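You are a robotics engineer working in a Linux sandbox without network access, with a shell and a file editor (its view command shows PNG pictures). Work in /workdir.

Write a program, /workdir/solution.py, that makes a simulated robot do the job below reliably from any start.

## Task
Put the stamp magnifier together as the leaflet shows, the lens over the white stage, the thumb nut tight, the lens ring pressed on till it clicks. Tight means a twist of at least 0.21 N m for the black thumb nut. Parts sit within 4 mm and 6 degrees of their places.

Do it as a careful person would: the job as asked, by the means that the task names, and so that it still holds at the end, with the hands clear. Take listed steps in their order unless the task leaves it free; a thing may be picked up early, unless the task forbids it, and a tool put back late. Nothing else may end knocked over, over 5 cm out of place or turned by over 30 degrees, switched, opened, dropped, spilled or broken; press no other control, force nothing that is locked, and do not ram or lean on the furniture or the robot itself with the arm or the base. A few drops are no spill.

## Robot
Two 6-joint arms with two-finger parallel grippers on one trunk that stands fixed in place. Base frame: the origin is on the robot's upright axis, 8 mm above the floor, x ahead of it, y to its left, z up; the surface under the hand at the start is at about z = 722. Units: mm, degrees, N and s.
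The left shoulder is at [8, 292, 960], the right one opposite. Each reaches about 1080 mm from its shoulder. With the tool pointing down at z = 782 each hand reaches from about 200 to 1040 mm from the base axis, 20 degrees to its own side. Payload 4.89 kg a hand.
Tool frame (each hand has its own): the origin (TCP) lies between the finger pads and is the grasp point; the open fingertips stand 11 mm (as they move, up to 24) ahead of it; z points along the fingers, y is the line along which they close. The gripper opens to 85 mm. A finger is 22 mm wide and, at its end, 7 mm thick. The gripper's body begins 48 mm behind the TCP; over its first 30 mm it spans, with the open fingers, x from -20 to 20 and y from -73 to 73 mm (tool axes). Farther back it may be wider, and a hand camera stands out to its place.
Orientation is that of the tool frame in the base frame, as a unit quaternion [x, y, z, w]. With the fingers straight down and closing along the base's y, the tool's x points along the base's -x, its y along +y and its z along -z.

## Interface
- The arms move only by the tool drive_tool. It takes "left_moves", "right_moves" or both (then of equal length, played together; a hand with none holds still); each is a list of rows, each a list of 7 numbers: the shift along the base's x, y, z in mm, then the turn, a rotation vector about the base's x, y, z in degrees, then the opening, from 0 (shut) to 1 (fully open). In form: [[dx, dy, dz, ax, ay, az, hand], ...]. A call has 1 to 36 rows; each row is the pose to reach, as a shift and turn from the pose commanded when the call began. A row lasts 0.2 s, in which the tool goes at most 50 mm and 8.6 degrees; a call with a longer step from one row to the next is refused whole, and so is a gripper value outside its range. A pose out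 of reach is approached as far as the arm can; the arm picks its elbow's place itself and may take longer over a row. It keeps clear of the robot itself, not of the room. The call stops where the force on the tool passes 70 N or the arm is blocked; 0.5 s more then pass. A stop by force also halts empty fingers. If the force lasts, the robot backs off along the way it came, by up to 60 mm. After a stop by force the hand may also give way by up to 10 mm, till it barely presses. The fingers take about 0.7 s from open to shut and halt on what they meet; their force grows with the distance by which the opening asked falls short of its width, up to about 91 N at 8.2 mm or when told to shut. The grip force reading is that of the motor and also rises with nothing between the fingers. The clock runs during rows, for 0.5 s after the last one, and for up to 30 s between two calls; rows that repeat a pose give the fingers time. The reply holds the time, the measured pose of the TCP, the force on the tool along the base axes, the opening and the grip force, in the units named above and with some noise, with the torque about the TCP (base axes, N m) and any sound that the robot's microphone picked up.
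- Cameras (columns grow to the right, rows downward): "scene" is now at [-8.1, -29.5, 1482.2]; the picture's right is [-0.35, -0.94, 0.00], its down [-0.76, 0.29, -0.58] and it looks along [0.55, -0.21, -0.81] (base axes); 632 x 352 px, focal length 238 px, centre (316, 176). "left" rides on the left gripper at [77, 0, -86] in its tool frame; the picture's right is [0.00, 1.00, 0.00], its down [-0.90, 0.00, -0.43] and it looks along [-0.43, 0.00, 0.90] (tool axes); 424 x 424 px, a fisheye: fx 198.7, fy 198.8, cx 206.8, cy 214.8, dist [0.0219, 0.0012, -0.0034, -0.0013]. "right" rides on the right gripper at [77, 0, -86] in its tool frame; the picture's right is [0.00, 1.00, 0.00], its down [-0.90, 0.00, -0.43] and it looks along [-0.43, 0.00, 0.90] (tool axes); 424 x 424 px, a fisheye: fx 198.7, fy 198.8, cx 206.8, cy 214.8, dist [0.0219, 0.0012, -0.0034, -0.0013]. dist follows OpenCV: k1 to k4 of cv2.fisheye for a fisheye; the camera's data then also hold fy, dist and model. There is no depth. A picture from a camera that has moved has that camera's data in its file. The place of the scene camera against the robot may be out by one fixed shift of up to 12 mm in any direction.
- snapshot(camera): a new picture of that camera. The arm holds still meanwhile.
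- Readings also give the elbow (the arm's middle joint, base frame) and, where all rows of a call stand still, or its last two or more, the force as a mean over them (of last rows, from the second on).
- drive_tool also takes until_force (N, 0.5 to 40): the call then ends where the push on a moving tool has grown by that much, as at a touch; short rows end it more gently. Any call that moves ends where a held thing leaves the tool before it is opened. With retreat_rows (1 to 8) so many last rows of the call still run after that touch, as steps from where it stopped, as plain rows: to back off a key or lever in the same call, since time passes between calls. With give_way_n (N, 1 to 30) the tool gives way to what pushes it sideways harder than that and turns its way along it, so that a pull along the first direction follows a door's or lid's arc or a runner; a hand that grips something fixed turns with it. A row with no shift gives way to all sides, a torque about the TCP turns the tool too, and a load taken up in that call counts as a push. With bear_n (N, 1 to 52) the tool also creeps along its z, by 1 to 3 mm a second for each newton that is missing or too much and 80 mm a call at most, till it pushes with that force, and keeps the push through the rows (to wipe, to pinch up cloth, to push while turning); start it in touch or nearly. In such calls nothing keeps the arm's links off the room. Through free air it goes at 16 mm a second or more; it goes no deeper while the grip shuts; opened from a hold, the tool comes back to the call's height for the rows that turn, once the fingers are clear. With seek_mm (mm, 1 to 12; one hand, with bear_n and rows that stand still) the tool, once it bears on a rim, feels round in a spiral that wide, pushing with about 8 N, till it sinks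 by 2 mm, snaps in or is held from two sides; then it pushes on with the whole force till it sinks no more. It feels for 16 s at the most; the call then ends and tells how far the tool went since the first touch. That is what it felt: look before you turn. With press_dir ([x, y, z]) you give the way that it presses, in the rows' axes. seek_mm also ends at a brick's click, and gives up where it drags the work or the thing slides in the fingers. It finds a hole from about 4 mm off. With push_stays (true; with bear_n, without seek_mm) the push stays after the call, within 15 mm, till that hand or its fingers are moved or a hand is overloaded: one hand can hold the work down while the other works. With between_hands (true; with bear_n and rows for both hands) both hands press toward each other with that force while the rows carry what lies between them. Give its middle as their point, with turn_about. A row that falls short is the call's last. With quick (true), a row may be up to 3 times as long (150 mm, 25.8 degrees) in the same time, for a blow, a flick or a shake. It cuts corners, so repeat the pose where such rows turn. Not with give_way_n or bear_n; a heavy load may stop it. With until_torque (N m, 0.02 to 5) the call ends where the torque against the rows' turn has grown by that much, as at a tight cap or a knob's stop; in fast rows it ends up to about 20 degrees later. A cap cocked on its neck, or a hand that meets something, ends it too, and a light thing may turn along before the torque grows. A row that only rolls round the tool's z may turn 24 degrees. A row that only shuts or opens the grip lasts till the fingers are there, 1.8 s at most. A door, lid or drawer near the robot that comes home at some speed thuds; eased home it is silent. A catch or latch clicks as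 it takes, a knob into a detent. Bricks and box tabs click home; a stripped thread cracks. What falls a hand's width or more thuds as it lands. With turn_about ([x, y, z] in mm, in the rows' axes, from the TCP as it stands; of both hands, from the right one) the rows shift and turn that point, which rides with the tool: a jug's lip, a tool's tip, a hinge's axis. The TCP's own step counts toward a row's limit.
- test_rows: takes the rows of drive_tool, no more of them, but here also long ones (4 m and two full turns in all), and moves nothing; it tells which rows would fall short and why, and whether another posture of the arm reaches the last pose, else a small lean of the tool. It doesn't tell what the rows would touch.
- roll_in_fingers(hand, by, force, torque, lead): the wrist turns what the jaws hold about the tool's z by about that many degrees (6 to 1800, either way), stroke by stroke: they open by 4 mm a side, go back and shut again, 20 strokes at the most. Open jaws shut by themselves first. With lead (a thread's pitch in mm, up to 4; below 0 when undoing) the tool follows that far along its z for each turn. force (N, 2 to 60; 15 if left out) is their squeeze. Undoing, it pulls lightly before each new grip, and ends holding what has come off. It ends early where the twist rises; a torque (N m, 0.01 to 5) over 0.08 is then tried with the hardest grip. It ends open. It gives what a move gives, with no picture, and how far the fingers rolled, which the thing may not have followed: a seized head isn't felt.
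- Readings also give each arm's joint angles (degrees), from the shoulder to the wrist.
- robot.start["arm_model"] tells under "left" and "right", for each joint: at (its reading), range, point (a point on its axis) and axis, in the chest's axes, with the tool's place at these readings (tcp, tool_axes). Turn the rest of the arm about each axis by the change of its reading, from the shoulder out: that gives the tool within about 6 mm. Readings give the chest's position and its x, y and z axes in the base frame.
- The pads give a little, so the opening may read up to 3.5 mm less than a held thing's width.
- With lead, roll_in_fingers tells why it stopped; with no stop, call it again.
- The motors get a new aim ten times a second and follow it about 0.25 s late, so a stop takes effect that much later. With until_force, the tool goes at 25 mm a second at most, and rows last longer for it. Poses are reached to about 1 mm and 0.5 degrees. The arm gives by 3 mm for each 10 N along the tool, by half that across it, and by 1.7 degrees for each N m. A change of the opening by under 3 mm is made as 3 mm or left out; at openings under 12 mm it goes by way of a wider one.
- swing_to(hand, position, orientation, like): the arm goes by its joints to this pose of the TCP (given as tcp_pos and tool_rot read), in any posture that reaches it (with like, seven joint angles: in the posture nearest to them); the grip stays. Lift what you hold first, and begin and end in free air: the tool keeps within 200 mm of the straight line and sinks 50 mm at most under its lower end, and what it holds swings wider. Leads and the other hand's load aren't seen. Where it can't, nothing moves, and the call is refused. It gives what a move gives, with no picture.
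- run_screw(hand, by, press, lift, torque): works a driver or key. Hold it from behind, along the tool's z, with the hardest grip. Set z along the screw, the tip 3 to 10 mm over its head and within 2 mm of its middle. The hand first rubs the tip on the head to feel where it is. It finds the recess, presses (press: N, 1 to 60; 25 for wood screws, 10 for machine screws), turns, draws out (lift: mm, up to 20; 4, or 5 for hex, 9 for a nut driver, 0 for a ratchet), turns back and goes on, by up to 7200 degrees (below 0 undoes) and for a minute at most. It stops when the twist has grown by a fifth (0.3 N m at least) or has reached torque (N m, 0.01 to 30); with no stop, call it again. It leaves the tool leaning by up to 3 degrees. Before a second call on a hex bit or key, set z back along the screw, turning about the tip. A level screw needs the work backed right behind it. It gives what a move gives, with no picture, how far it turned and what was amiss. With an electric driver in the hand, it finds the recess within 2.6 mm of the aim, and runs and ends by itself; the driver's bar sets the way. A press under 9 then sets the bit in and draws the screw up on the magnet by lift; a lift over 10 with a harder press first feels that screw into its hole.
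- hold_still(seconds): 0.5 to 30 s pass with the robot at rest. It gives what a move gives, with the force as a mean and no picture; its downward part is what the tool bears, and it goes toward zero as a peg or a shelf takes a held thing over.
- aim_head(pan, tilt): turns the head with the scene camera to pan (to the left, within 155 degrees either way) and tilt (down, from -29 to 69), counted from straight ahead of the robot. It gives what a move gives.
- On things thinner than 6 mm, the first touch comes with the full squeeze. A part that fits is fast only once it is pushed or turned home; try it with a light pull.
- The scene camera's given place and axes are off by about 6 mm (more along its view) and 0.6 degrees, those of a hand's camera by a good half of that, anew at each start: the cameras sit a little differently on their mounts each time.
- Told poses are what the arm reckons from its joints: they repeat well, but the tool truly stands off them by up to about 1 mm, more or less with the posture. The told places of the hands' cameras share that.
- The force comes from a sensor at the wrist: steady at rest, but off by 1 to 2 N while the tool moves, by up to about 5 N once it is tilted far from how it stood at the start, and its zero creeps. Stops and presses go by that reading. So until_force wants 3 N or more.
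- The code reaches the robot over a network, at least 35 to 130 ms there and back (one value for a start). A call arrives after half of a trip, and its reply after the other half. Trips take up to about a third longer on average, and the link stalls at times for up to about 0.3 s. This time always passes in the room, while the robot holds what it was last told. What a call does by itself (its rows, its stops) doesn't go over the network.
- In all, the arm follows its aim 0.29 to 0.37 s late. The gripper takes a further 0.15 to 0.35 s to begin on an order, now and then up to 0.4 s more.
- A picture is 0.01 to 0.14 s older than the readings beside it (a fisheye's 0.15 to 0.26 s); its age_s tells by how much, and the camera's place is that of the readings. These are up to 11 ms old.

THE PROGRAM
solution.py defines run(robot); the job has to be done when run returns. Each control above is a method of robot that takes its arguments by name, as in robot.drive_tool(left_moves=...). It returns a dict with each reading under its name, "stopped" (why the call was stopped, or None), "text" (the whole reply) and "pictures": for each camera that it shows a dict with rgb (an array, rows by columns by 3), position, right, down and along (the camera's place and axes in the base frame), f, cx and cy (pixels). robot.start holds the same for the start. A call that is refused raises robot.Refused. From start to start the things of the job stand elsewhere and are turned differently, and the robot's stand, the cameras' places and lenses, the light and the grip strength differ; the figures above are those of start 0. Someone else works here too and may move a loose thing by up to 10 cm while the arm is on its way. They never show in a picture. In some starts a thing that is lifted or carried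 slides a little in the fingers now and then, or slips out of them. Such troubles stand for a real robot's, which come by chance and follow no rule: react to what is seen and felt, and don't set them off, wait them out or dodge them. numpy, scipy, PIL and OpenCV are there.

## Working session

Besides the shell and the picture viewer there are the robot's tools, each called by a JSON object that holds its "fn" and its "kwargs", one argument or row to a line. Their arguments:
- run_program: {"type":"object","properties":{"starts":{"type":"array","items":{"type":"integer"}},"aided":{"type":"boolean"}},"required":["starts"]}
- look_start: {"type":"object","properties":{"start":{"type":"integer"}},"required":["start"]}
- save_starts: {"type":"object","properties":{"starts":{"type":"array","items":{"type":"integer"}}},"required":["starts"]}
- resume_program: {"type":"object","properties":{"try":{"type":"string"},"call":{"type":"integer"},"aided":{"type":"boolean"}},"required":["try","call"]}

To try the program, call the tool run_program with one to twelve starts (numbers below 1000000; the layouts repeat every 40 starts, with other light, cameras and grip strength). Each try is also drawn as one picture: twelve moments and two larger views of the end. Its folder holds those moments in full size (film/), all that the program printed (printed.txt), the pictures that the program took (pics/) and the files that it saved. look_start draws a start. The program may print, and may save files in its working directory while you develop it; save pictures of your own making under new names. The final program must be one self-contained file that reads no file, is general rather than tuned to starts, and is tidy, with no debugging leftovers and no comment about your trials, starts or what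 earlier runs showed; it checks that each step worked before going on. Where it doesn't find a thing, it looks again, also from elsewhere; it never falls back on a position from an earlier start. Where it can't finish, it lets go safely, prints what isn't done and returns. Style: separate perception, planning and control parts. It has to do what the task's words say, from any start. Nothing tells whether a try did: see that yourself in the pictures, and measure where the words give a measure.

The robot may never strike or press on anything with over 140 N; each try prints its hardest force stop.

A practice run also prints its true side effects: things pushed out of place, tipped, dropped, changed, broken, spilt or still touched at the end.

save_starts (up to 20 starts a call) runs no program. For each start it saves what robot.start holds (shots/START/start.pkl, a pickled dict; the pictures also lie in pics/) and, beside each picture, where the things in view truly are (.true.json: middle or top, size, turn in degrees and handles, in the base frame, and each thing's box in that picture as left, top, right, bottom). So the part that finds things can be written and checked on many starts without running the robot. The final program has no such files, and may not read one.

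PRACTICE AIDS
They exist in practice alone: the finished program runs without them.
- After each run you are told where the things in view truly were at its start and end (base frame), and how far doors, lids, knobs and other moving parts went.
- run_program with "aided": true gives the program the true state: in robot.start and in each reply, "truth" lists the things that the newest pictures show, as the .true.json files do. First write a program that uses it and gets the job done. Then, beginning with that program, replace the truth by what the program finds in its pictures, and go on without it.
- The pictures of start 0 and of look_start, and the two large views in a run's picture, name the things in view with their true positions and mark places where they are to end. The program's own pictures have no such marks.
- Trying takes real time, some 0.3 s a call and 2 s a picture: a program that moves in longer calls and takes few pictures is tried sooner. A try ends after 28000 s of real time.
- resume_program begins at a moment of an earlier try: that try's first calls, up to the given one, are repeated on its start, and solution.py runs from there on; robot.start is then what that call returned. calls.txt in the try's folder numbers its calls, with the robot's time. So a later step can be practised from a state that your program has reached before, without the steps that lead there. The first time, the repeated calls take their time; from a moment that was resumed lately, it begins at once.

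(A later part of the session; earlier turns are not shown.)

{"fn": "run_program", "kwargs": {
  "starts": [11,4,29,22,37,23,10,3],
  "aided": true
}}

```text
start 11: the program ran to its end; ended at 700 s after 277 calls; force stops 0; side effects: none; picture: runs/016_start11/film.png
truly, at the start (base frame, mm): stage disc middle [799.0, 181.0, 745.0], turned -65.0 degrees; height sleeve middle [924.0, 222.0, 767.0], turned -4.0 degrees; lens arm middle [930.0, 45.0, 747.0], turned -108.0 degrees; steel collar middle [897.0, -273.0, 742.0], turned 137.0 degrees; magnifier lens middle [933.0, -185.0, 745.0], turned 89.0 degrees; black thumb nut middle [755.0, -203.0, 745.0], turned -81.0 degrees; lens ring middle [839.0, -187.0, 746.0], turned 146.0 degrees; numbering press knob middle [744.0, -541.0, 799.0], turned to -0.0 degrees (shut 0.0, open 18.0); numbering press middle [748.0, -542.0, 767.0], turned -101.0 degrees; magnifier base middle [829.0, 28.0, 791.0], turned -101.0 degrees; magnifier board middle [871.0, 20.0, 738.0], turned -101.0 degrees; postage printer print key middle [1046.0, -387.0, 854.0], slid to -0.0 (shut 0.0, open 3.0); library seal press lever middle [948.0, 591.0, 857.0], turned to -0.0 degrees (shut 0.0, open 26.0)
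truly, at the end (base frame, mm): stage disc middle [835.0, 59.0, 759.0], turned -111.0 degrees; height sleeve middle [821.0, -10.0, 780.0], turned -49.0 degrees; lens arm middle [829.0, 31.0, 818.0], turned -102.0 degrees; steel collar middle [820.0, -10.0, 825.0], turned 78.0 degrees; magnifier lens middle [835.0, 59.0, 829.0], turned 89.0 degrees; black thumb nut middle [821.0, -10.0, 837.0], turned 53.0 degrees; lens ring middle [835.0, 59.0, 829.0], turned 151.0 degrees; library seal press lever middle [948.0, 591.0, 857.0], turned to -0.0 degrees (shut 0.0, open 26.0); numbering press knob middle [744.0, -541.0, 799.0], turned to -0.0 degrees (shut 0.0, open 18.0); library seal press seal die middle [975.0, 585.0, 783.0], slid to -0.0 (shut 0.0, open 16.0); library seal press middle [975.0, 585.0, 774.0], turned -101.0 degrees; numbering press middle [748.0, -542.0, 767.0], turned -101.0 degrees; postage printer print key middle [1046.0, -387.0, 854.0], slid to -0.0 (shut 0.0, open 3.0); sleeve heat sealer bar middle [1208.0, 305.0, 821.0], turned to -0.0 degrees (shut 0.0, open 24.0); coin counting bank zero key middle [1192.0, 598.0, 804.0], slid to -0.0 (shut 0.0, open 3.0); postage printer middle [1058.0, -390.0, 787.0], turned -101.0 degrees
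truly, parts that move: numbering press knob turns from 0 (shut) to 18 (open) degrees: -0 at the start, -0 to -0 on the way, -0 at the end; postage printer print key slides from 0 (shut) to 3 (open) mm: -0 at the start, -0 to -0 on the way, -0 at the end; library seal press lever turns from 0 (shut) to 26 (open) degrees: -0 at the start, -0 to -0 on the way, -0 at the end; desk right top drawer slides from 0 (shut) to 360 (open) mm: 0 at the start, 0 to 0 on the way, 0 at the end; library seal press seal die slides from 0 (shut) to 16 (open) mm: -0 at the start, -0 to -0 on the way, -0 at the end; sleeve heat sealer bar turns from 0 (shut) to 24 (open) degrees: -0 at the start, -0 to -0 on the way, -0 at the end; hole punch lever turns from 0 (shut) to 20 (open) degrees: -0 at the start, -0 to -0 on the way, -0 at the end; coin counting bank zero key slides from 0 (shut) to 3 (open) mm: -0 at the start, -0 to -0 on the way, -0 at the end
The magnifier is assembled: the nut is tight and the ring has clicked.

start 4: the program ran to its end; ended at 753 s after 288 calls; force stops 0; side effects: none; picture: runs/016_start4/film.png
truly, at the start (base frame, mm): stage disc middle [634.0, 141.0, 755.0], turned -108.0 degrees; height sleeve middle [601.0, 313.0, 745.0], turned -170.0 degrees; lens arm middle [758.0, 217.0, 758.0], turned 120.0 degrees; steel collar middle [733.0, -183.0, 752.0], turned 92.0 degrees; magnifier lens middle [859.0, 24.0, 755.0], turned 27.0 degrees; black thumb nut middle [752.0, -241.0, 755.0], turned 40.0 degrees; lens ring middle [825.0, -207.0, 756.0], turned -78.0 degrees; library seal press lever middle [610.0, 564.0, 867.0], turned to -0.0 degrees (shut 0.0, open 26.0); library seal press seal die middle [637.0, 570.0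, 793.0], slid to -0.0 (shut 0.0, open 16.0); library seal press middle [637.0, 570.0, 784.0], turned -78.0 degrees; sleeve heat sealer bar middle [961.0, 401.0, 831.0], turned to -0.0 degrees (shut 0.0, open 24.0); magnifier base middle [718.0, -1.0, 802.0], turned -78.0 degrees; sleeve heat sealer middle [950.0, 399.0, 772.0], turned -78.0 degrees; magnifier board middle [761.0, 8.0, 748.0], turned -78.0 degrees
truly, at the end (base frame, mm): stage disc middle [712.0, 29.0, 769.0], turned -112.0 degrees; height sleeve middle [726.0, -40.0, 790.0], turned 127.0 degrees; lens arm middle [718.0, 1.0, 829.0], turned -79.0 degrees; steel collar middle [725.0, -40.0, 836.0], turned 45.0 degrees; magnifier lens middle [712.0, 29.0, 839.0], turned -3.0 degrees; black thumb nut middle [726.0, -39.0, 847.0], turned 80.0 degrees; lens ring middle [712.0, 29.0, 840.0], turned -123.0 degrees; library seal press lever middle [610.0, 564.0, 867.0], turned to -0.0 degrees (shut 0.0, open 26.0); numbering press knob middle [862.0, -558.0, 809.0], turned to -0.0 degrees (shut 0.0, open 18.0); library seal press seal die middle [637.0, 570.0, 793.0], slid to -0.0 (shut 0.0, open 16.0); library seal press middle [637.0, 570.0, 784.0], turned -78.0 degrees; numbering press middle [866.0, -558.0, 777.0], turned -78.0 degrees; postage printer print key middle [1080.0, -299.0, 864.0], slid to -0.0 (shut 0.0, open 3.0); sleeve heat sealer bar middle [961.0, 401.0, 831.0], turned to -0.0 degrees (shut 0.0, open 24.0); coin counting bank zero key middle [832.0, 666.0, 814.0], slid to -0.0 (shut 0.0, open 3.0); postage printer middle [1093.0, -297.0, 797.0], turned -78.0 degrees
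truly, parts that move: library seal press lever turns from 0 (shut) to 26 (open) degrees: -0 at the start, -0 to -0 on the way, -0 at the end; library seal press seal die slides from 0 (shut) to 16 (open) mm: -0 at the start, -0 to -0 on the way, -0 at the end; sleeve heat sealer bar turns from 0 (shut) to 24 (open) degrees: -0 at the start, -0 to -0 on the way, -0 at the end; numbering press knob turns from 0 (shut) to 18 (open) degrees: -0 at the start, -0 to -0 on the way, -0 at the end; postage printer print key slides from 0 (shut) to 3 (open) mm: -0 at the start, -0 to -0 on the way, -0 at the end; desk right top drawer slides from 0 (shut) to 360 (open) mm: 0 at the start, 0 to 0 on the way, 0 at the end; coin counting bank zero key slides from 0 (shut) to 3 (open) mm: -0 at the start, -0 to -0 on the way, -0 at the end; hole punch lever turns from 0 (shut) to 20 (open) degrees: -0 at the start, -0 to -0 on the way, -0 at the end
Setback: the stage disc slipped out of the fingers
The magnifier is assembled: the nut is tight and the ring has clicked.

start 29: the program ran to its end; ended at 674 s after 249 calls; force stops 0; side effects: none; picture: runs/016_start29/film.png
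truly, at the start (base frame, mm): stage disc middle [632.0, 424.0, 758.0], turned -10.0 degrees; height sleeve middle [567.0, 496.0, 747.0], turned 5.0 degrees; lens arm middle [643.0, 339.0, 760.0], turned -174.0 degrees; steel collar middle [530.0, -6.0, 755.0], turned 34.0 degrees; magnifier lens middle [692.0, 133.0, 757.0], turned 163.0 degrees; black thumb nut middle [537.0, -133.0, 758.0], turned 164.0 degrees; lens ring middle [692.0, 44.0, 759.0], turned 148.0 degrees; library seal press lever middle [537.0, 734.0, 870.0], turned to -0.0 degrees (shut 0.0, open 26.0); magnifier base middle [571.0, 160.0, 803.0], turned -86.0 degrees; library seal press seal die middle [564.0, 736.0, 796.0], slid to -0.0 (shut 0.0, open 16.0); magnifier board middle [613.0, 163.0, 751.0], turned -86.0 degrees; postage printer print key middle [889.0, -184.0, 868.0], slid to -0.0 (shut 0.0, open 3.0); library seal press middle [564.0, 736.0, 787.0], turned -86.0 degrees; magnifier leaflet middle [881.0, 128.0, 870.0], turned -89.0 degrees; sleeve heat sealer bar middle [863.0, 526.0, 834.0], turned to -0.0 degrees (shut 0.0, open 24.0); numbering press knob middle [638.0, -412.0, 812.0], turned to -0.0 degrees (shut 0.0, open 18.0)
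truly, at the end (base frame, mm): stage disc middle [568.0, 190.0, 771.0], turned -52.0 degrees; height sleeve middle [573.0, 122.0, 792.0], turned 155.0 degrees; lens arm middle [571.0, 163.0, 829.0], turned -86.0 degrees; steel collar middle [573.0, 122.0, 836.0], turned -11.0 degrees; magnifier lens middle [568.0, 191.0, 839.0], turned 118.0 degrees; black thumb nut middle [574.0, 122.0, 847.0], turned -51.0 degrees; lens ring middle [569.0, 190.0, 840.0], turned 103.0 degrees; library seal press lever middle [537.0, 734.0, 870.0], turned to -0.0 degrees (shut 0.0, open 26.0); numbering press knob middle [638.0, -412.0, 812.0], turned to -0.0 degrees (shut 0.0, open 18.0); library seal press seal die middle [564.0, 736.0, 796.0], slid to -0.0 (shut 0.0, open 16.0); library seal press middle [564.0, 736.0, 787.0], turned -86.0 degrees; numbering press middle [642.0, -411.0, 780.0], turned -86.0 degrees; postage printer print key middle [889.0, -184.0, 868.0], slid to -0.0 (shut 0.0, open 3.0); sleeve heat sealer bar middle [863.0, 526.0, 834.0], turned to -0.0 degrees (shut 0.0, open 24.0); postage printer middle [902.0, -183.0, 800.0], turned -86.0 degrees; sleeve heat sealer middle [852.0, 526.0, 775.0], turned -86.0 degrees
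truly, parts that move: library seal press lever turns from 0 (shut) to 26 (open) degrees: -0 at the start, -0 to -0 on the way, -0 at the end; library seal press seal die slides from 0 (shut) to 16 (open) mm: -0 at the start, -0 to -0 on the way, -0 at the end; postage printer print key slides from 0 (shut) to 3 (open) mm: -0 at the start, -0 to -0 on the way, -0 at the end; sleeve heat sealer bar turns from 0 (shut) to 24 (open) degrees: -0 at the start, -0 to -0 on the way, -0 at the end; numbering press knob turns from 0 (shut) to 18 (open) degrees: -0 at the start, -0 to -0 on the way, -0 at the end; desk right top drawer slides from 0 (shut) to 360 (open) mm: 53.1 at the start, 53.1 to 53.1 on the way, 53.1 at the end; coin counting bank zero key slides from 0 (shut) to 3 (open) mm: -0 at the start, -0 to -0 on the way, -0 at the end
Setback: the black thumb nut slipped out of the fingers
The magnifier is assembled: the nut is tight and the ring has clicked.

start 22: the program ran to its end; ended at 648 s after 241 calls; force stops 0; side effects: none; picture: runs/016_start22/film.png
truly, at the start (base frame, mm): stage disc middle [648.0, 289.0, 751.0], turned 80.0 degrees; height sleeve middle [585.0, 302.0, 759.0], turned -174.0 degrees; lens arm middle [706.0, 144.0, 754.0], turned 159.0 degrees; steel collar middle [568.0, -100.0, 748.0], turned -30.0 degrees; magnifier lens middle [741.0, 21.0, 751.0], turned 63.0 degrees; black thumb nut middle [514.0, -238.0, 744.0], turned -95.0 degrees; lens ring middle [688.0, -207.0, 752.0], turned 38.0 degrees; postage printer print key middle [898.0, -389.0, 861.0], slid to -0.0 (shut 0.0, open 3.0); postage printer middle [911.0, -390.0, 793.0], turned -96.0 degrees; numbering press knob middle [611.0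, -569.0, 806.0], turned to -0.0 degrees (shut 0.0, open 18.0); library seal press lever middle [716.0, 577.0, 864.0], turned to -0.0 degrees (shut 0.0, open 26.0); numbering press middle [615.0, -569.0, 774.0], turned -96.0 degrees; picture postcard middle [1071.0, -277.0, 1039.0], turned -96.0 degrees; library seal press seal die middle [743.0, 574.0, 790.0], slid to -0.0 (shut 0.0, open 16.0); magnifier base middle [646.0, 6.0, 797.0], turned -96.0 degrees; magnifier board middle [689.0, 1.0, 744.0], turned -96.0 degrees
truly, at the end (base frame, mm): stage disc middle [650.0, 36.0, 765.0], turned 79.0 degrees; height sleeve middle [642.0, -33.0, 786.0], turned 141.0 degrees; lens arm middle [647.0, 8.0, 824.0], turned -97.0 degrees; steel collar middle [641.0, -33.0, 830.0], turned -75.0 degrees; magnifier lens middle [649.0, 35.0, 834.0], turned 63.0 degrees; black thumb nut middle [642.0, -33.0, 842.0], turned 96.0 degrees; lens ring middle [650.0, 36.0, 835.0], turned -7.0 degrees; library seal press lever middle [716.0, 577.0, 864.0], turned to -0.0 degrees (shut 0.0, open 26.0); numbering press knob middle [611.0, -569.0, 806.0], turned to -0.0 degrees (shut 0.0, open 18.0); library seal press seal die middle [743.0, 574.0, 790.0], slid to -0.0 (shut 0.0, open 16.0); library seal press middle [743.0, 574.0, 781.0], turned -96.0 degrees; numbering press middle [615.0, -569.0, 774.0], turned -96.0 degrees; postage printer print key middle [898.0, -389.0, 861.0], slid to -0.0 (shut 0.0, open 3.0); sleeve heat sealer bar middle [999.0, 314.0, 827.0], turned to -0.0 degrees (shut 0.0, open 24.0); coin counting bank zero key middle [958.0, 606.0, 811.0], slid to -0.0 (shut 0.0, open 3.0); postage printer middle [911.0, -390.0, 793.0], turned -96.0 degrees
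truly, parts that move: postage printer print key slides from 0 (shut) to 3 (open) mm: -0 at the start, -0 to -0 on the way, -0 at the end; numbering press knob turns from 0 (shut) to 18 (open) degrees: -0 at the start, -0 to -0 on the way, -0 at the end; library seal press lever turns from 0 (shut) to 26 (open) degrees: -0 at the start, -0 to -0 on the way, -0 at the end; library seal press seal die slides from 0 (shut) to 16 (open) mm: -0 at the start, -0 to -0 on the way, -0 at the end; desk right top drawer slides from 0 (shut) to 360 (open) mm: 0 at the start, 0 to 0 on the way, 0 at the end; sleeve heat sealer bar turns from 0 (shut) to 24 (open) degrees: -0 at the start, -0 to -0 on the way, -0 at the end; coin counting bank zero key slides from 0 (shut) to 3 (open) mm: -0 at the start, -0 to -0 on the way, -0 at the end; hole punch lever turns from 0 (shut) to 20 (open) degrees: -0 at the start, -0 to -0 on the way, -0 at the end
The magnifier is assembled: the nut is tight and the ring has clicked.

start 37: the program ran to its end; ended at 669 s after 266 calls; force stops 0; side effects: none; picture: runs/016_start37/film.png
truly, at the start (base frame, mm): stage disc middle [604.0, 99.0, 741.0], turned -27.0 degrees; height sleeve middle [801.0, 62.0, 762.0], turned 82.0 degrees; lens arm middle [708.0, 0.0, 743.0], turned -101.0 degrees; steel collar middle [558.0, -314.0, 738.0], turned 35.0 degrees; magnifier lens middle [729.0, -143.0, 740.0], turned -48.0 degrees; black thumb nut middle [486.0, -346.0, 733.0], turned 109.0 degrees; lens ring middle [713.0, -227.0, 742.0], turned 34.0 degrees; library seal press lever middle [722.0, 411.0, 854.0], turned to -0.0 degrees (shut 0.0, open 26.0); magnifier base middle [608.0, -153.0, 785.0], turned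 -101.0 degrees; magnifier board middle [649.0, -161.0, 734.0], turned -101.0 degrees; postage printer print key middle [827.0, -567.0, 851.0], slid to -0.0 (shut 0.0, open 3.0); library seal press seal die middle [749.0, 405.0, 780.0], slid to -0.0 (shut 0.0, open 16.0); magnifier leaflet middle [884.0, -259.0, 854.0], turned -101.0 degrees; numbering press knob middle [526.0, -723.0, 796.0], turned to -0.0 degrees (shut 0.0, open 18.0); library seal press middle [749.0, 405.0, 771.0], turned -101.0 degrees; postage printer middle [839.0, -569.0, 783.0], turned -101.0 degrees
truly, at the end (base frame, mm): stage disc middle [614.0, -124.0, 754.0], turned -72.0 degrees; height sleeve middle [601.0, -190.0, 775.0], turned 44.0 degrees; lens arm middle [609.0, -151.0, 811.0], turned -101.0 degrees; steel collar middle [601.0, -189.0, 818.0], turned -11.0 degrees; magnifier lens middle [614.0, -124.0, 821.0], turned -92.0 degrees; black thumb nut middle [601.0, -190.0, 829.0], turned -156.0 degrees; lens ring middle [614.0, -124.0, 822.0], turned -11.0 degrees; library seal press lever middle [722.0, 411.0, 854.0], turned to -0.0 degrees (shut 0.0, open 26.0); numbering press knob middle [526.0, -723.0, 796.0], turned to -0.0 degrees (shut 0.0, open 18.0); library seal press seal die middle [749.0, 405.0, 780.0], slid to -0.0 (shut 0.0, open 16.0); library seal press middle [749.0, 405.0, 771.0], turned -101.0 degrees; numbering press middle [530.0, -724.0, 764.0], turned -101.0 degrees; postage printer print key middle [827.0, -567.0, 851.0], slid to -0.0 (shut 0.0, open 3.0); sleeve heat sealer bar middle [984.0, 126.0, 817.0], turned to -0.0 degrees (shut 0.0, open 24.0); coin counting bank zero key middle [966.0, 420.0, 801.0], slid to -0.0 (shut 0.0, open 3.0); postage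 printer middle [839.0, -569.0, 783.0], turned -101.0 degrees
truly, parts that move: library seal press lever turns from 0 (shut) to 26 (open) degrees: -0 at the start, -0 to -0 on the way, -0 at the end; postage printer print key slides from 0 (shut) to 3 (open) mm: -0 at the start, -0 to -0 on the way, -0 at the end; library seal press seal die slides from 0 (shut) to 16 (open) mm: -0 at the start, -0 to -0 on the way, -0 at the end; numbering press knob turns from 0 (shut) to 18 (open) degrees: -0 at the start, -0 to -0 on the way, -0 at the end; desk right top drawer slides from 0 (shut) to 360 (open) mm: 0 at the start, 0 to 0 on the way, 0 at the end; sleeve heat sealer bar turns from 0 (shut) to 24 (open) degrees: -0 at the start, -0 to -0 on the way, -0 at the end; coin counting bank zero key slides from 0 (shut) to 3 (open) mm: -0 at the start, -0 to -0 on the way, -0 at the end; hole punch lever turns from 0 (shut) to 20 (open) degrees: -0 at the start, -0 to -0 on the way, -0 at the end
Setback: the height sleeve slipped out of the fingers
The magnifier is assembled: the nut is tight and the ring has clicked.

start 23: the program ran to its end; ended at 616 s after 231 calls; force stops 0; side effects: none; picture: runs/016_start23/film.png
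truly, at the start (base frame, mm): stage disc middle [580.0, 275.0, 745.0], turned 164.0 degrees; height sleeve middle [731.0, 211.0, 772.0], turned -168.0 degrees; lens arm middle [772.0, 54.0, 754.0], turned -98.0 degrees; steel collar middle [576.0, -56.0, 735.0], turned -129.0 degrees; magnifier lens middle [736.0, 154.0, 751.0], turned 71.0 degrees; black thumb nut middle [571.0, -272.0, 738.0], turned -161.0 degrees; lens ring middle [763.0, -254.0, 752.0], turned -116.0 degrees; library seal press lever middle [608.0, 549.0, 864.0], turned to -0.0 degrees (shut 0.0, open 26.0); library seal press seal die middle [635.0, 551.0, 790.0], slid to -0.0 (shut 0.0, open 16.0); library seal press middle [635.0, 551.0, 781.0], turned -84.0 degrees; magnifier base middle [663.0, -24.0, 796.0], turned -84.0 degrees; magnifier board middle [705.0, -19.0, 744.0], turned -84.0 degrees; sleeve heat sealer bar middle [941.0, 352.0, 828.0], turned to -0.0 degrees (shut 0.0, open 24.0); coin counting bank zero key middle [839.0, 628.0, 811.0], slid to -0.0 (shut 0.0, open 3.0); hole punch lever middle [593.0, 738.0, 806.0], turned to -0.0 degrees (shut 0.0, open 20.0); sleeve heat sealer middle [930.0, 351.0, 769.0], turned -84.0 degrees
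truly, at the end (base frame, mm): stage disc middle [659.0, 5.0, 764.0], turned 87.0 degrees; height sleeve middle [666.0, -62.0, 785.0], turned 146.0 degrees; lens arm middle [663.0, -22.0, 822.0], turned -85.0 degrees; steel collar middle [666.0, -62.0, 829.0], turned -175.0 degrees; magnifier lens middle [659.0, 6.0, 832.0], turned 26.0 degrees; black thumb nut middle [666.0, -61.0, 840.0], turned -34.0 degrees; lens ring middle [660.0, 6.0, 833.0], turned -162.0 degrees; library seal press lever middle [608.0, 549.0, 864.0], turned to -0.0 degrees (shut 0.0, open 26.0); numbering press knob middle [750.0, -593.0, 806.0], turned to -0.0 degrees (shut 0.0, open 18.0); library seal press seal die middle [635.0, 551.0, 790.0], slid to -0.0 (shut 0.0, open 16.0); library seal press middle [635.0, 551.0, 781.0], turned -84.0 degrees; numbering press middle [754.0, -592.0, 774.0], turned -84.0 degrees; postage printer print key middle [993.0, -356.0, 861.0], slid to -0.0 (shut 0.0, open 3.0); sleeve heat sealer bar middle [941.0, 352.0, 828.0], turned to -0.0 degrees (shut 0.0, open 24.0); coin counting bank zero key middle [839.0, 628.0, 811.0], slid to -0.0 (shut 0.0, open 3.0); postage printer middle [1005.0, -355.0, 794.0], turned -84.0 degrees
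truly, parts that move: library seal press lever turns from 0 (shut) to 26 (open) degrees: -0 at the start, -0 to -0 on the way, -0 at the end; library seal press seal die slides from 0 (shut) to 16 (open) mm: -0 at the start, -0 to -0 on the way, -0 at the end; sleeve heat sealer bar turns from 0 (shut) to 24 (open) degrees: -0 at the start, -0 to -0 on the way, -0 at the end; coin counting bank zero key slides from 0 (shut) to 3 (open) mm: -0 at the start, -0 to -0 on the way, -0 at the end; hole punch lever turns from 0 (shut) to 20 (open) degrees: -0 at the start, -0 to -0 on the way, -0 at the end; numbering press knob turns from 0 (shut) to 18 (open) degrees: -0 at the start, -0 to -0 on the way, -0 at the end; postage printer print key slides from 0 (shut) to 3 (open) mm: -0 at the start, -0 to -0 on the way, -0 at the end; desk right top drawer slides from 0 (shut) to 360 (open) mm: 0 at the start, 0 to 0 on the way, 0 at the end
The magnifier is assembled: the nut is tight and the ring has clicked.

start 10: the program ran to its end; ended at 967 s after 419 calls; force stops 0; side effects: none; picture: runs/016_start10/film.png
truly, at the start (base frame, mm): stage disc middle [715.0, 184.0, 758.0], turned 133.0 degrees; height sleeve middle [686.0, 51.0, 780.0], turned -98.0 degrees; lens arm middle [851.0, 22.0, 760.0], turned 107.0 degrees; steel collar middle [683.0, -259.0, 741.0], turned 140.0 degrees; magnifier lens middle [871.0, -140.0, 757.0], turned 42.0 degrees; black thumb nut middle [692.0, -349.0, 744.0], turned 156.0 degrees; lens ring middle [900.0, -214.0, 759.0], turned -88.0 degrees; library seal press lever middle [614.0, 444.0, 869.0], turned to -0.0 degrees (shut 0.0, open 26.0); magnifier base middle [746.0, -116.0, 805.0],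 turned -76.0 degrees; magnifier board middle [789.0, -105.0, 750.0], turned -76.0 degrees; library seal press seal die middle [640.0, 450.0, 795.0], slid to -0.0 (shut 0.0, open 16.0); library seal press middle [640.0, 450.0, 787.0], turned -76.0 degrees
truly, at the end (base frame, mm): stage disc middle [738.0, -85.0, 771.0], turned 88.0 degrees; height sleeve middle [755.0, -154.0, 793.0], turned 170.0 degrees; lens arm middle [746.0, -113.0, 832.0], turned -77.0 degrees; steel collar middle [755.0, -155.0, 839.0], turned -86.0 degrees; magnifier lens middle [739.0, -86.0, 842.0], turned -3.0 degrees; black thumb nut middle [756.0, -154.0, 851.0], turned -64.0 degrees; lens ring middle [739.0, -85.0, 843.0], turned -65.0 degrees; library seal press lever middle [614.0, 444.0, 869.0], turned to -0.0 degrees (shut 0.0, open 26.0); numbering press knob middle [915.0, -666.0, 812.0], turned to -0.0 degrees (shut 0.0, open 18.0); library seal press seal die middle [640.0, 450.0, 795.0], slid to -0.0 (shut 0.0, open 16.0); library seal press middle [640.0, 450.0, 787.0], turned -76.0 degrees; numbering press middle [918.0, -666.0, 780.0], turned -76.0 degrees; postage printer print key middle [1122.0, -398.0, 867.0], slid to -0.0 (shut 0.0, open 3.0); sleeve heat sealer bar middle [971.0, 296.0, 833.0], turned to -0.0 degrees (shut 0.0, open 24.0); postage printer middle [1134.0, -395.0, 799.0], turned -76.0 degrees; sleeve heat sealer middle [960.0, 294.0, 775.0], turned -76.0 degrees
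truly, parts that move: library seal press lever turns from 0 (shut) to 26 (open) degrees: -0 at the start, -0 to -0 on the way, -0 at the end; library seal press seal die slides from 0 (shut) to 16 (open) mm: -0 at the start, -0 to -0 on the way, -0 at the end; numbering press knob turns from 0 (shut) to 18 (open) degrees: -0 at the start, -0 to -0 on the way, -0 at the end; postage printer print key slides from 0 (shut) to 3 (open) mm: -0 at the start, -0 to -0 on the way, -0 at the end; desk right top drawer slides from 0 (shut) to 360 (open) mm: 0 at the start, 0 to 0 on the way, 0 at the end; sleeve heat sealer bar turns from 0 (shut) to 24 (open) degrees: -0 at the start, -0 to -0 on the way, -0 at the end; coin counting bank zero key slides from 0 (shut) to 3 (open) mm: -0 at the start, -0 to -0 on the way, -0 at the end; hole punch lever turns from 0 (shut) to 20 (open) degrees: -0 at the start, -0 to -0 on the way, -0 at the end
Setback: the lens arm slipped out of the fingers
Setback: the lens arm slipped out of the fingers
Setback: the steel collar isn't seen in its place
Setback: the steel collar isn't seen in its place
Setback: the steel collar is nowhere to be seen
Setback: the lens ring slipped out of the fingers
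Setback: the lens ring slipped out of the fingers
The magnifier is assembled: the nut is tight and the ring has clicked.

start 3: the program ran to its end; ended at 576 s after 223 calls; force stops 0; side effects: none; picture: runs/016_start3/film.png
truly, at the start (base frame, mm): stage disc middle [617.0, 209.0, 751.0], turned 119.0 degrees; height sleeve middle [600.0, 277.0, 773.0], turned -139.0 degrees; lens arm middle [718.0, 90.0, 754.0], turned 101.0 degrees; steel collar middle [519.0, -187.0, 735.0], turned 15.0 degrees; magnifier lens middle [641.0, -130.0, 751.0], turned 20.0 degrees; black thumb nut middle [613.0, -277.0, 751.0], turned -115.0 degrees; lens ring middle [700.0, -225.0, 752.0], turned 168.0 degrees; sleeve heat sealer bar middle [903.0, 351.0, 827.0], turned to -0.0 degrees (shut 0.0, open 24.0); postage printer print key middle [919.0, -359.0, 861.0], slid to -0.0 (shut 0.0, open 3.0); sleeve heat sealer middle [892.0, 350.0, 769.0], turned -87.0 degrees; library seal press lever middle [580.0, 563.0, 863.0], turned to -0.0 degrees (shut 0.0, open 26.0); numbering press knob middle [665.0, -584.0, 806.0], turned to -0.0 degrees (shut 0.0, open 18.0); library seal press seal die middle [607.0, 565.0, 789.0], slid to -0.0 (shut 0.0, open 16.0); picture postcard middle [1034.0, 438.0, 1039.0], turned -87.0 degrees; sleeve heat sealer plug middle [1053.0, 259.0, 861.0], turned -87.0 degrees; postage printer middle [932.0, -359.0, 793.0], turned -87.0 degrees
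truly, at the end (base frame, mm): stage disc middle [603.0, 20.0, 765.0], turned 119.0 degrees; height sleeve middle [606.0, -50.0, 786.0], turned 176.0 degrees; lens arm middle [604.0, -9.0, 824.0], turned -88.0 degrees; steel collar middle [605.0, -50.0, 831.0], turned -31.0 degrees; magnifier lens middle [602.0, 20.0, 835.0], turned 19.0 degrees; black thumb nut middle [606.0, -50.0, 843.0], turned 73.0 degrees; lens ring middle [603.0, 20.0, 835.0], turned 123.0 degrees; library seal press lever middle [580.0, 563.0, 863.0], turned to -0.0 degrees (shut 0.0, open 26.0); numbering press knob middle [665.0, -584.0, 806.0], turned to -0.0 degrees (shut 0.0, open 18.0); library seal press seal die middle [607.0, 565.0, 789.0], slid to -0.0 (shut 0.0, open 16.0); library seal press middle [607.0, 565.0, 781.0], turned -87.0 degrees; numbering press middle [669.0, -583.0, 774.0], turned -87.0 degrees; postage printer print key middle [919.0, -359.0, 861.0], slid to -0.0 (shut 0.0, open 3.0); sleeve heat sealer bar middle [903.0, 351.0, 827.0], turned to -0.0 degrees (shut 0.0, open 24.0); postage printer middle [932.0, -359.0, 793.0], turned -87.0 degrees; sleeve heat sealer middle [892.0, 350.0, 769.0], turned -87.0 degrees
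truly, parts that move: sleeve heat sealer bar turns from 0 (shut) to 24 (open) degrees: -0 at the start, -0 to -0 on the way, -0 at the end; postage printer print key slides from 0 (shut) to 3 (open) mm: -0 at the start, -0 to -0 on the way, -0 at the end; library seal press lever turns from 0 (shut) to 26 (open) degrees: -0 at the start, -0 to -0 on the way, -0 at the end; numbering press knob turns from 0 (shut) to 18 (open) degrees: -0 at the start, -0 to -0 on the way, -0 at the end; library seal press seal die slides from 0 (shut) to 16 (open) mm: -0 at the start, -0 to -0 on the way, -0 at the end; coin counting bank zero key slides from 0 (shut) to 3 (open) mm: -0 at the start, -0 to -0 on the way, -0 at the end; desk right top drawer slides from 0 (shut) to 360 (open) mm: 59.3 at the start, 59.3 to 59.3 on the way, 59.3 at the end
The magnifier is assembled: the nut is tight and the ring has clicked.
```

```bash
cd /workdir; ls; wc -l src/*.py; ./L 016_start10
```

```text
L
all.txt
build.sh
dev
dev.sh
pics
runs
shots
solution.py
src
start0
t.py
t2.py
   86 src/10_geometry.py
  257 src/20_models.py
  241 src/30_perception.py
  264 src/35_parts.py
  369 src/40_planning.py
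  157 src/50_control.py
  395 src/60_job.py
 1769 total
#18 feel True [-41.2 0.1 42.8] [0.3 0.1 0.8] [1. 1. 1.] 12.0
#20 feel True [-41.2 0.1 42.8] [-0.1 -0.6 1.1] [11. -3. 1.] 12.0
#36 feel True [-42.1 0. 45.9] [0.2 0.5 1.3] [-6. -4. 2.] 12.4
#38 feel True [-42. -0.1 45.9] [-0.2 -0.6 1. ] [10. -6. 3.] 12.4
#44 inspect left e disc [43.9 297.6 7.4] t0 sc 0.74 err [0.8 -0.6 -0.3] T0
#51 closed 47.1 46.8 36.9 [-0.3 0. -0.8] 0.0
#54 hold e disc t0 sc 0.72 err [0.3 -0.3 0.3] T0 seen [-0.4 0.1 -0.4] -0.3
#56 feel True [0.1 0. -0. ] [0.3 -0.2 0.6]
#62 home e disc [-0.5 0.4 1.5] t1 sc 0.76 err [0.2 -0.3 1.7] T0 True drift [0.3 -0.2] -0.1 0.56
#66 inspect left sleeve [-18.6 177.3 29.4] t0 sc 0.75 err [-0.7 0.5 -0.2] T0
#66 restage left 0.0 [0. 0. -1.] [0. 0. 7.7] -> [0. 0. -1.] [-140. 120. 23.4] 11
#71 closed 21.2 20.8 48.8 [-0.2 0.2 -0.6] 0.0
#74 feel True [-140.1 158.6 -27.3] [0.2 -0.5 0.8]
#80 inspect left sleeve [-139.4 119.7 15.7] t0 sc 0.69 err [0. 0.3 0. ] T0
#87 closed 21.2 21.1 48.8 [-0.4 0.3 1. ] 4.7
#90 hold sleeve t0 sc 0.52 err [-0. -0.6 -0.2] T0 seen [-0. -0.3 0.3] -0.3
#92 feel True [0.3 0. 0.5] [-0.1 0.4 1.1]
#98 home sleeve [-0. -0.4 0.5] t1 sc 0.63 err [-0.1 -0.6 0.5] T0 True drift [-0.2 0.2] 0.1 0.63
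#103 inspect left ns arm [136.9 79.5 9.8] t0 sc 0.62 err [-0.1 0.3 0.1] T0
#110 closed 21.0 21.6 53.9 [-0.7 -0.1 0.6] 5.6
#112 >> drive_tool left stopped in row 5 (left hand): the held thing left the tool; the commanded pose is now the measured one [] [0.0, 0.0, 0.3] 12.4
#113 !! Setback: the lens arm slipped out of the fingers
#117 home ns arm [0.2 -0.4 32.1] t2 sc 0.07 err [-103.3 -135.9 104. ] T0 False drift [0. -0.3] -0.0 0.67
#125 inspect left ns arm [136.9 79.7 9.8] t0 sc 0.66 err [0.6 0. 0.1] T0
#130 closed 21.0 21.6 54.1 [0.3 0.3 -0.1] 5.3
#132 >> drive_tool left stopped in row 4 (left hand): the held thing left the tool; the commanded pose is now the measured one [] [0.1, -0.4, -0.6] 12.4
#133 !! Setback: the lens arm slipped out of the fingers
#137 home ns arm [1.7 0.2 6.6] t3 sc 0.06 err [-103.5 -137. 80.1] T0 False drift [-0.1 0.3] 0.0 0.68
#145 inspect left ns arm [136.9 81.4 9.8] t0 sc 0.64 err [-0.3 -0.1 0.1] T0
#150 closed 21.0 21.6 54.1 [0.6 0. -0.1] 5.3
#152 SLID ns arm [-0.7 0.3 4.6] 10 21.6
#154 hold ns arm t0 sc 0.37 err [-0.6 0.8 5.1] T10 seen [2. 0.5 0.1] -0.5
#156 feel True [-0.3 0.2 10. ] [0. -0.4 -1.4]
#157 bear None [-0.1 0.2 9.6] [-2.3 1.7 3.9]
#163 home ns arm [0. -1. 1.4] t7 sc 0.46 err [0.6 -0.6 0.3] T12 True drift [0.1 -0.3] 0.1 0.59
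#168 inspect right collar [-95.9 -122.8 -9.3] t0 sc 0.56 err [0.3 -0. -0.3] T0
#175 closed 21.6 21.6 49.7 [0.2 0.5 -0. ] 0.0
#178 hold collar t0 sc 0.31 err [-0.3 -0.6 -0.5] T1 seen [-0.6 -0.1 -0.9] -2.9
#181 feel True [-0.1 0.4 14.7] [-0.2 0.7 1.1]
#182 bear None [-0. 0.4 14.6] [-1.5 0. 6.3]
#183 hold collar t0 sc 0.28 err [-0.2 -0.2 -0.2] T1 seen [-0.1 -0. -1.9] 2.7
#184 >> drive_tool right stopped in row 2 (right hand): it sank and bears again, or is held from two sides; the commanded pose is now the measured one [
#184 seek None [0.6 0.9 5.5] [-0.8 0.1 1.3]
#185 bear None [0.6 0.6 5.1] [-1.4 -0.3 5.7]
#191 home collar [0.1 -0.1 5.8] t4 sc 0.33 err [-0.1 -0.3 1. ] T5 False drift [0. 0.3] -0.1 0.64
#191 !! Setback: the steel collar isn't seen in its place
#195 home collar [0.4 0.2 5.2] t2 sc 0.33 err [0.3 0.2 0.5] T5 False drift [0.2 0.1] -0.0 0.55
#200 closed 21.6 21.6 49.1 [0.2 0.1 0.4] 0.2
#203 hold collar t0 sc 0.42 err [-0.2 -0.3 -0.1] T4 seen [-0.6 -0. 0.4] -6.3
#206 feel True [-0.3 0.6 4.7] [0. 0.3 0.4]
#207 bear None [-0.2 0.5 4.4] [-2.2 -0.4 7.6]
#213 home collar [-0. 0.2 6.2] t4 sc 0.33 err [-0.3 0.2 2.4] T4 False drift [-0.1 0.1] 0.0 0.53
#213 !! Setback: the steel collar isn't seen in its place
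#217 home collar [-0.3 -0. 4.3] t4 sc 0.31 err [-0.1 -0.3 0.5] T4 False drift [0.3 -0.2] -0.1 0.56
#225 inspect right NONE at collar [-105.2 -202.7 -9.3] t0 sc 0.12 err [-62.6 -184.2 -102.3] T4
#256 inspect left NONE at collar [191.6 187.8 -2.1] t58 sc 0.26 err [130.7 266.9 -94.8] T4
#261 inspect right NONE at collar [205.5 -210.7 -2.4] t55 sc 0.22 err [240.9 -117. -95.4] T4
#265 inspect right NONE at collar [-10.7 -20.9 24. ] t90 sc 0.17 err [-14.7 15. -69. ] T4
#269 inspect right NONE at collar [-3.3 -23.1 17.6] t0 sc 0.13 err [-6.9 14.6 -75.3] T4
#269 !! Setback: the steel collar is nowhere to be seen
#273 home collar [-0.4 -0.5 5. ] t2 sc 0.39 err [-0.5 -0.3 1.3] T4 False drift [-0.3 0.5] 0.1 0.54
#278 closed 21.6 21.6 49.3 [0.2 -0.3 -0.5] 0.2
#281 hold collar t0 sc 0.32 err [0.3 -0.1 1. ] T7 seen [-0.2 -0.2 -0.4] 1.5
#283 feel True [-0.2 -0.4 6.2] [-0.4 -0.1 -0.1]
#284 bear None [-0.2 -0.7 3.1] [-1.2 0.6 3.9]
#290 home collar [0.3 0.2 -0.5] t3 sc 0.47 err [-0. 0. -0.2] T2 True drift [-0.2 -0.4] 0.0 0.59
#294 inspect right mb nut [-109.3 -213.2 -6.4] t0 sc 0.66 err [-0. -0.6 -0.4] T0
#299 closed 27.5 27.1 48.4 [-0.2 -0. 0.7] 0.0
#302 hold mb nut t0 sc 0.35 err [0.6 0.7 0. ] T0 seen [-0.1 -0.2 -1.1] 3.5
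#305 feel True [0.1 0.1 6.6] [-0.8 0.4 1.1]
#311 home mb nut [0.1 0. 7.3] t2 sc 0.57 err [-0. -0.3 0.8] T0 True drift [0.1 -0.1] -0.0 0.63
#314 >> roll_in_fingers right None ['fingers rolled: 1020.0', 'strokes: 7'] [-0.4, 0.3, 0.4] 40.4
#315 >> roll_in_fingers right None ['fingers rolled: 910.0', 'strokes: 6'] [-0.1, 0.7, -0.2] 40.4
#316 >> roll_in_fingers right the twist at the wrist rose to the torque asked for ['fingers rolled: 38.0', 'strokes: 2'] [-0.2, 0.3, 0.0] 39.6
#316 screw True [0.6 -39. 120.5] [-0.2 0.3 0. ] [-4. 0. 2.] 39.6
#317 >> roll_in_fingers right the twist at the wrist rose to the torque asked for ['fingers rolled: 0.0', 'strokes: 2'] [-0.1, 0.3, 0.1] 39.1
#317 screw True [0.3 -39. 120.5] [-0.1 0.3 0.1] [-4. -1. 1.] 39.1
#322 home mb nut [-0.2 0. 0.6] t3 sc 0.53 err [-0.5 -0.4 0.1] T0 True drift [-0.2 0.1] -0.0 0.60
#326 inspect right r lens [115.6 -53.7 6.9] t0 sc 0.55 err [0.3 -0.3 -0.1] T0
#333 closed 43.1 42.8 37.0 [0.6 0.3 -0.2] 0.0
#336 hold r lens t0 sc 0.48 err [0.6 0. -0.9] T0 seen [-0.5 0. -0.1] -1.7
#338 feel True [0.2 0. 0.6] [0.2 -0.1 0.4]
#344 home r lens [0. 0. 0.9] t1 sc 0.50 err [-0.6 0.1 0.5] T1 True drift [-0.2 -0.1] -0.0 0.56
#348 inspect right s ring [126. -132.9 8.3] t0 sc 0.45 err [0.5 -0.8 -0.7] T0
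#355 closed 57.8 56.9 37.1 [-0.1 -0.5 0. ] 0.0
#357 >> drive_tool right stopped in row 6 (right hand): the held thing left the tool; the commanded pose is now the measured one [] [0.0, 0.2, 0.4] 49.9
#358 !! Setback: the lens ring slipped out of the fingers
#362 home s ring [2. 0.2 -1.5] t7 sc 0.17 err [-157.4 121.5 83.1] T0 False drift [0.3 -0.3] 0.0 0.53
#370 inspect right s ring [125.8 -125.3 8.3] t0 sc 0.44 err [0.8 -0.6 -0.7] T0
#375 closed 57.8 57.6 49.3 [-0.5 -0.4 -0.5] 0.1
#377 >> drive_tool right stopped in row 7 (right hand): the held thing left the tool; the commanded pose is now the measured one [] [-0.5, 0.0, 0.3] 50.
#378 !! Setback: the lens ring slipped out of the fingers
#382 home s ring [0. 0.2 2.4] t5 sc 0.20 err [-138.5 115.2 87. ] T0 True drift [-0.2 0.2] -0.0 0.57
#390 inspect right s ring [106.9 -114.4 8.3] t0 sc 0.48 err [0.5 -0.5 -0.7] T0
#395 closed 57.8 56.9 37.2 [0. -0.1 -0.7] 0.0
#398 hold s ring t0 sc 0.44 err [0.2 -0.2 -0.6] T1 seen [-0.2 -0. -0.8] -0.6
#401 feel True [0.2 0.4 0.3] [0.2 0.1 1.7]
#407 home s ring [-0. 0.3 1.3] t3 sc 0.53 err [0.5 -0.6 1. ] T1 True drift [0.1 0.1] -0.0 0.48
#409 feel True [0.2 31. 125.8] [-0.1 0.1 1.6] [0. -4. 3.] 36.4
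#410 push 11.3 [0.8 31.1 125.4] [-0.8 -0.5 11.3] [-1. 0. 3.] 36.4
#411 >> drive_tool right None ['heard: snap'] [-4.4, -1.4, 21.7] 35.2
#411 push 21.7 [0.7 31.1 124. ] [-4.4 -1.4 21.7] [-17. 23. -2.] 35.2
#412 >> drive_tool right stopped in row 6 (right hand): the held thing left the tool; the commanded pose is now the measured one [] [-0.5, 0.1, -0.8] 34
#412 push -0.8 [-0.1 31.2 129.7] [-0.5 0.1 -0.8] [-1. -6. 1.] 34.0
#418 home s ring [0.5 0.1 0. ] t5 sc 0.55 err [0.1 -0.5 0.6] T1 True drift [0.1 0.2] -0.0 0.57
#418 !! The magnifier is assembled: the nut is tight and the ring has clicked.
#419 cpu 81
```

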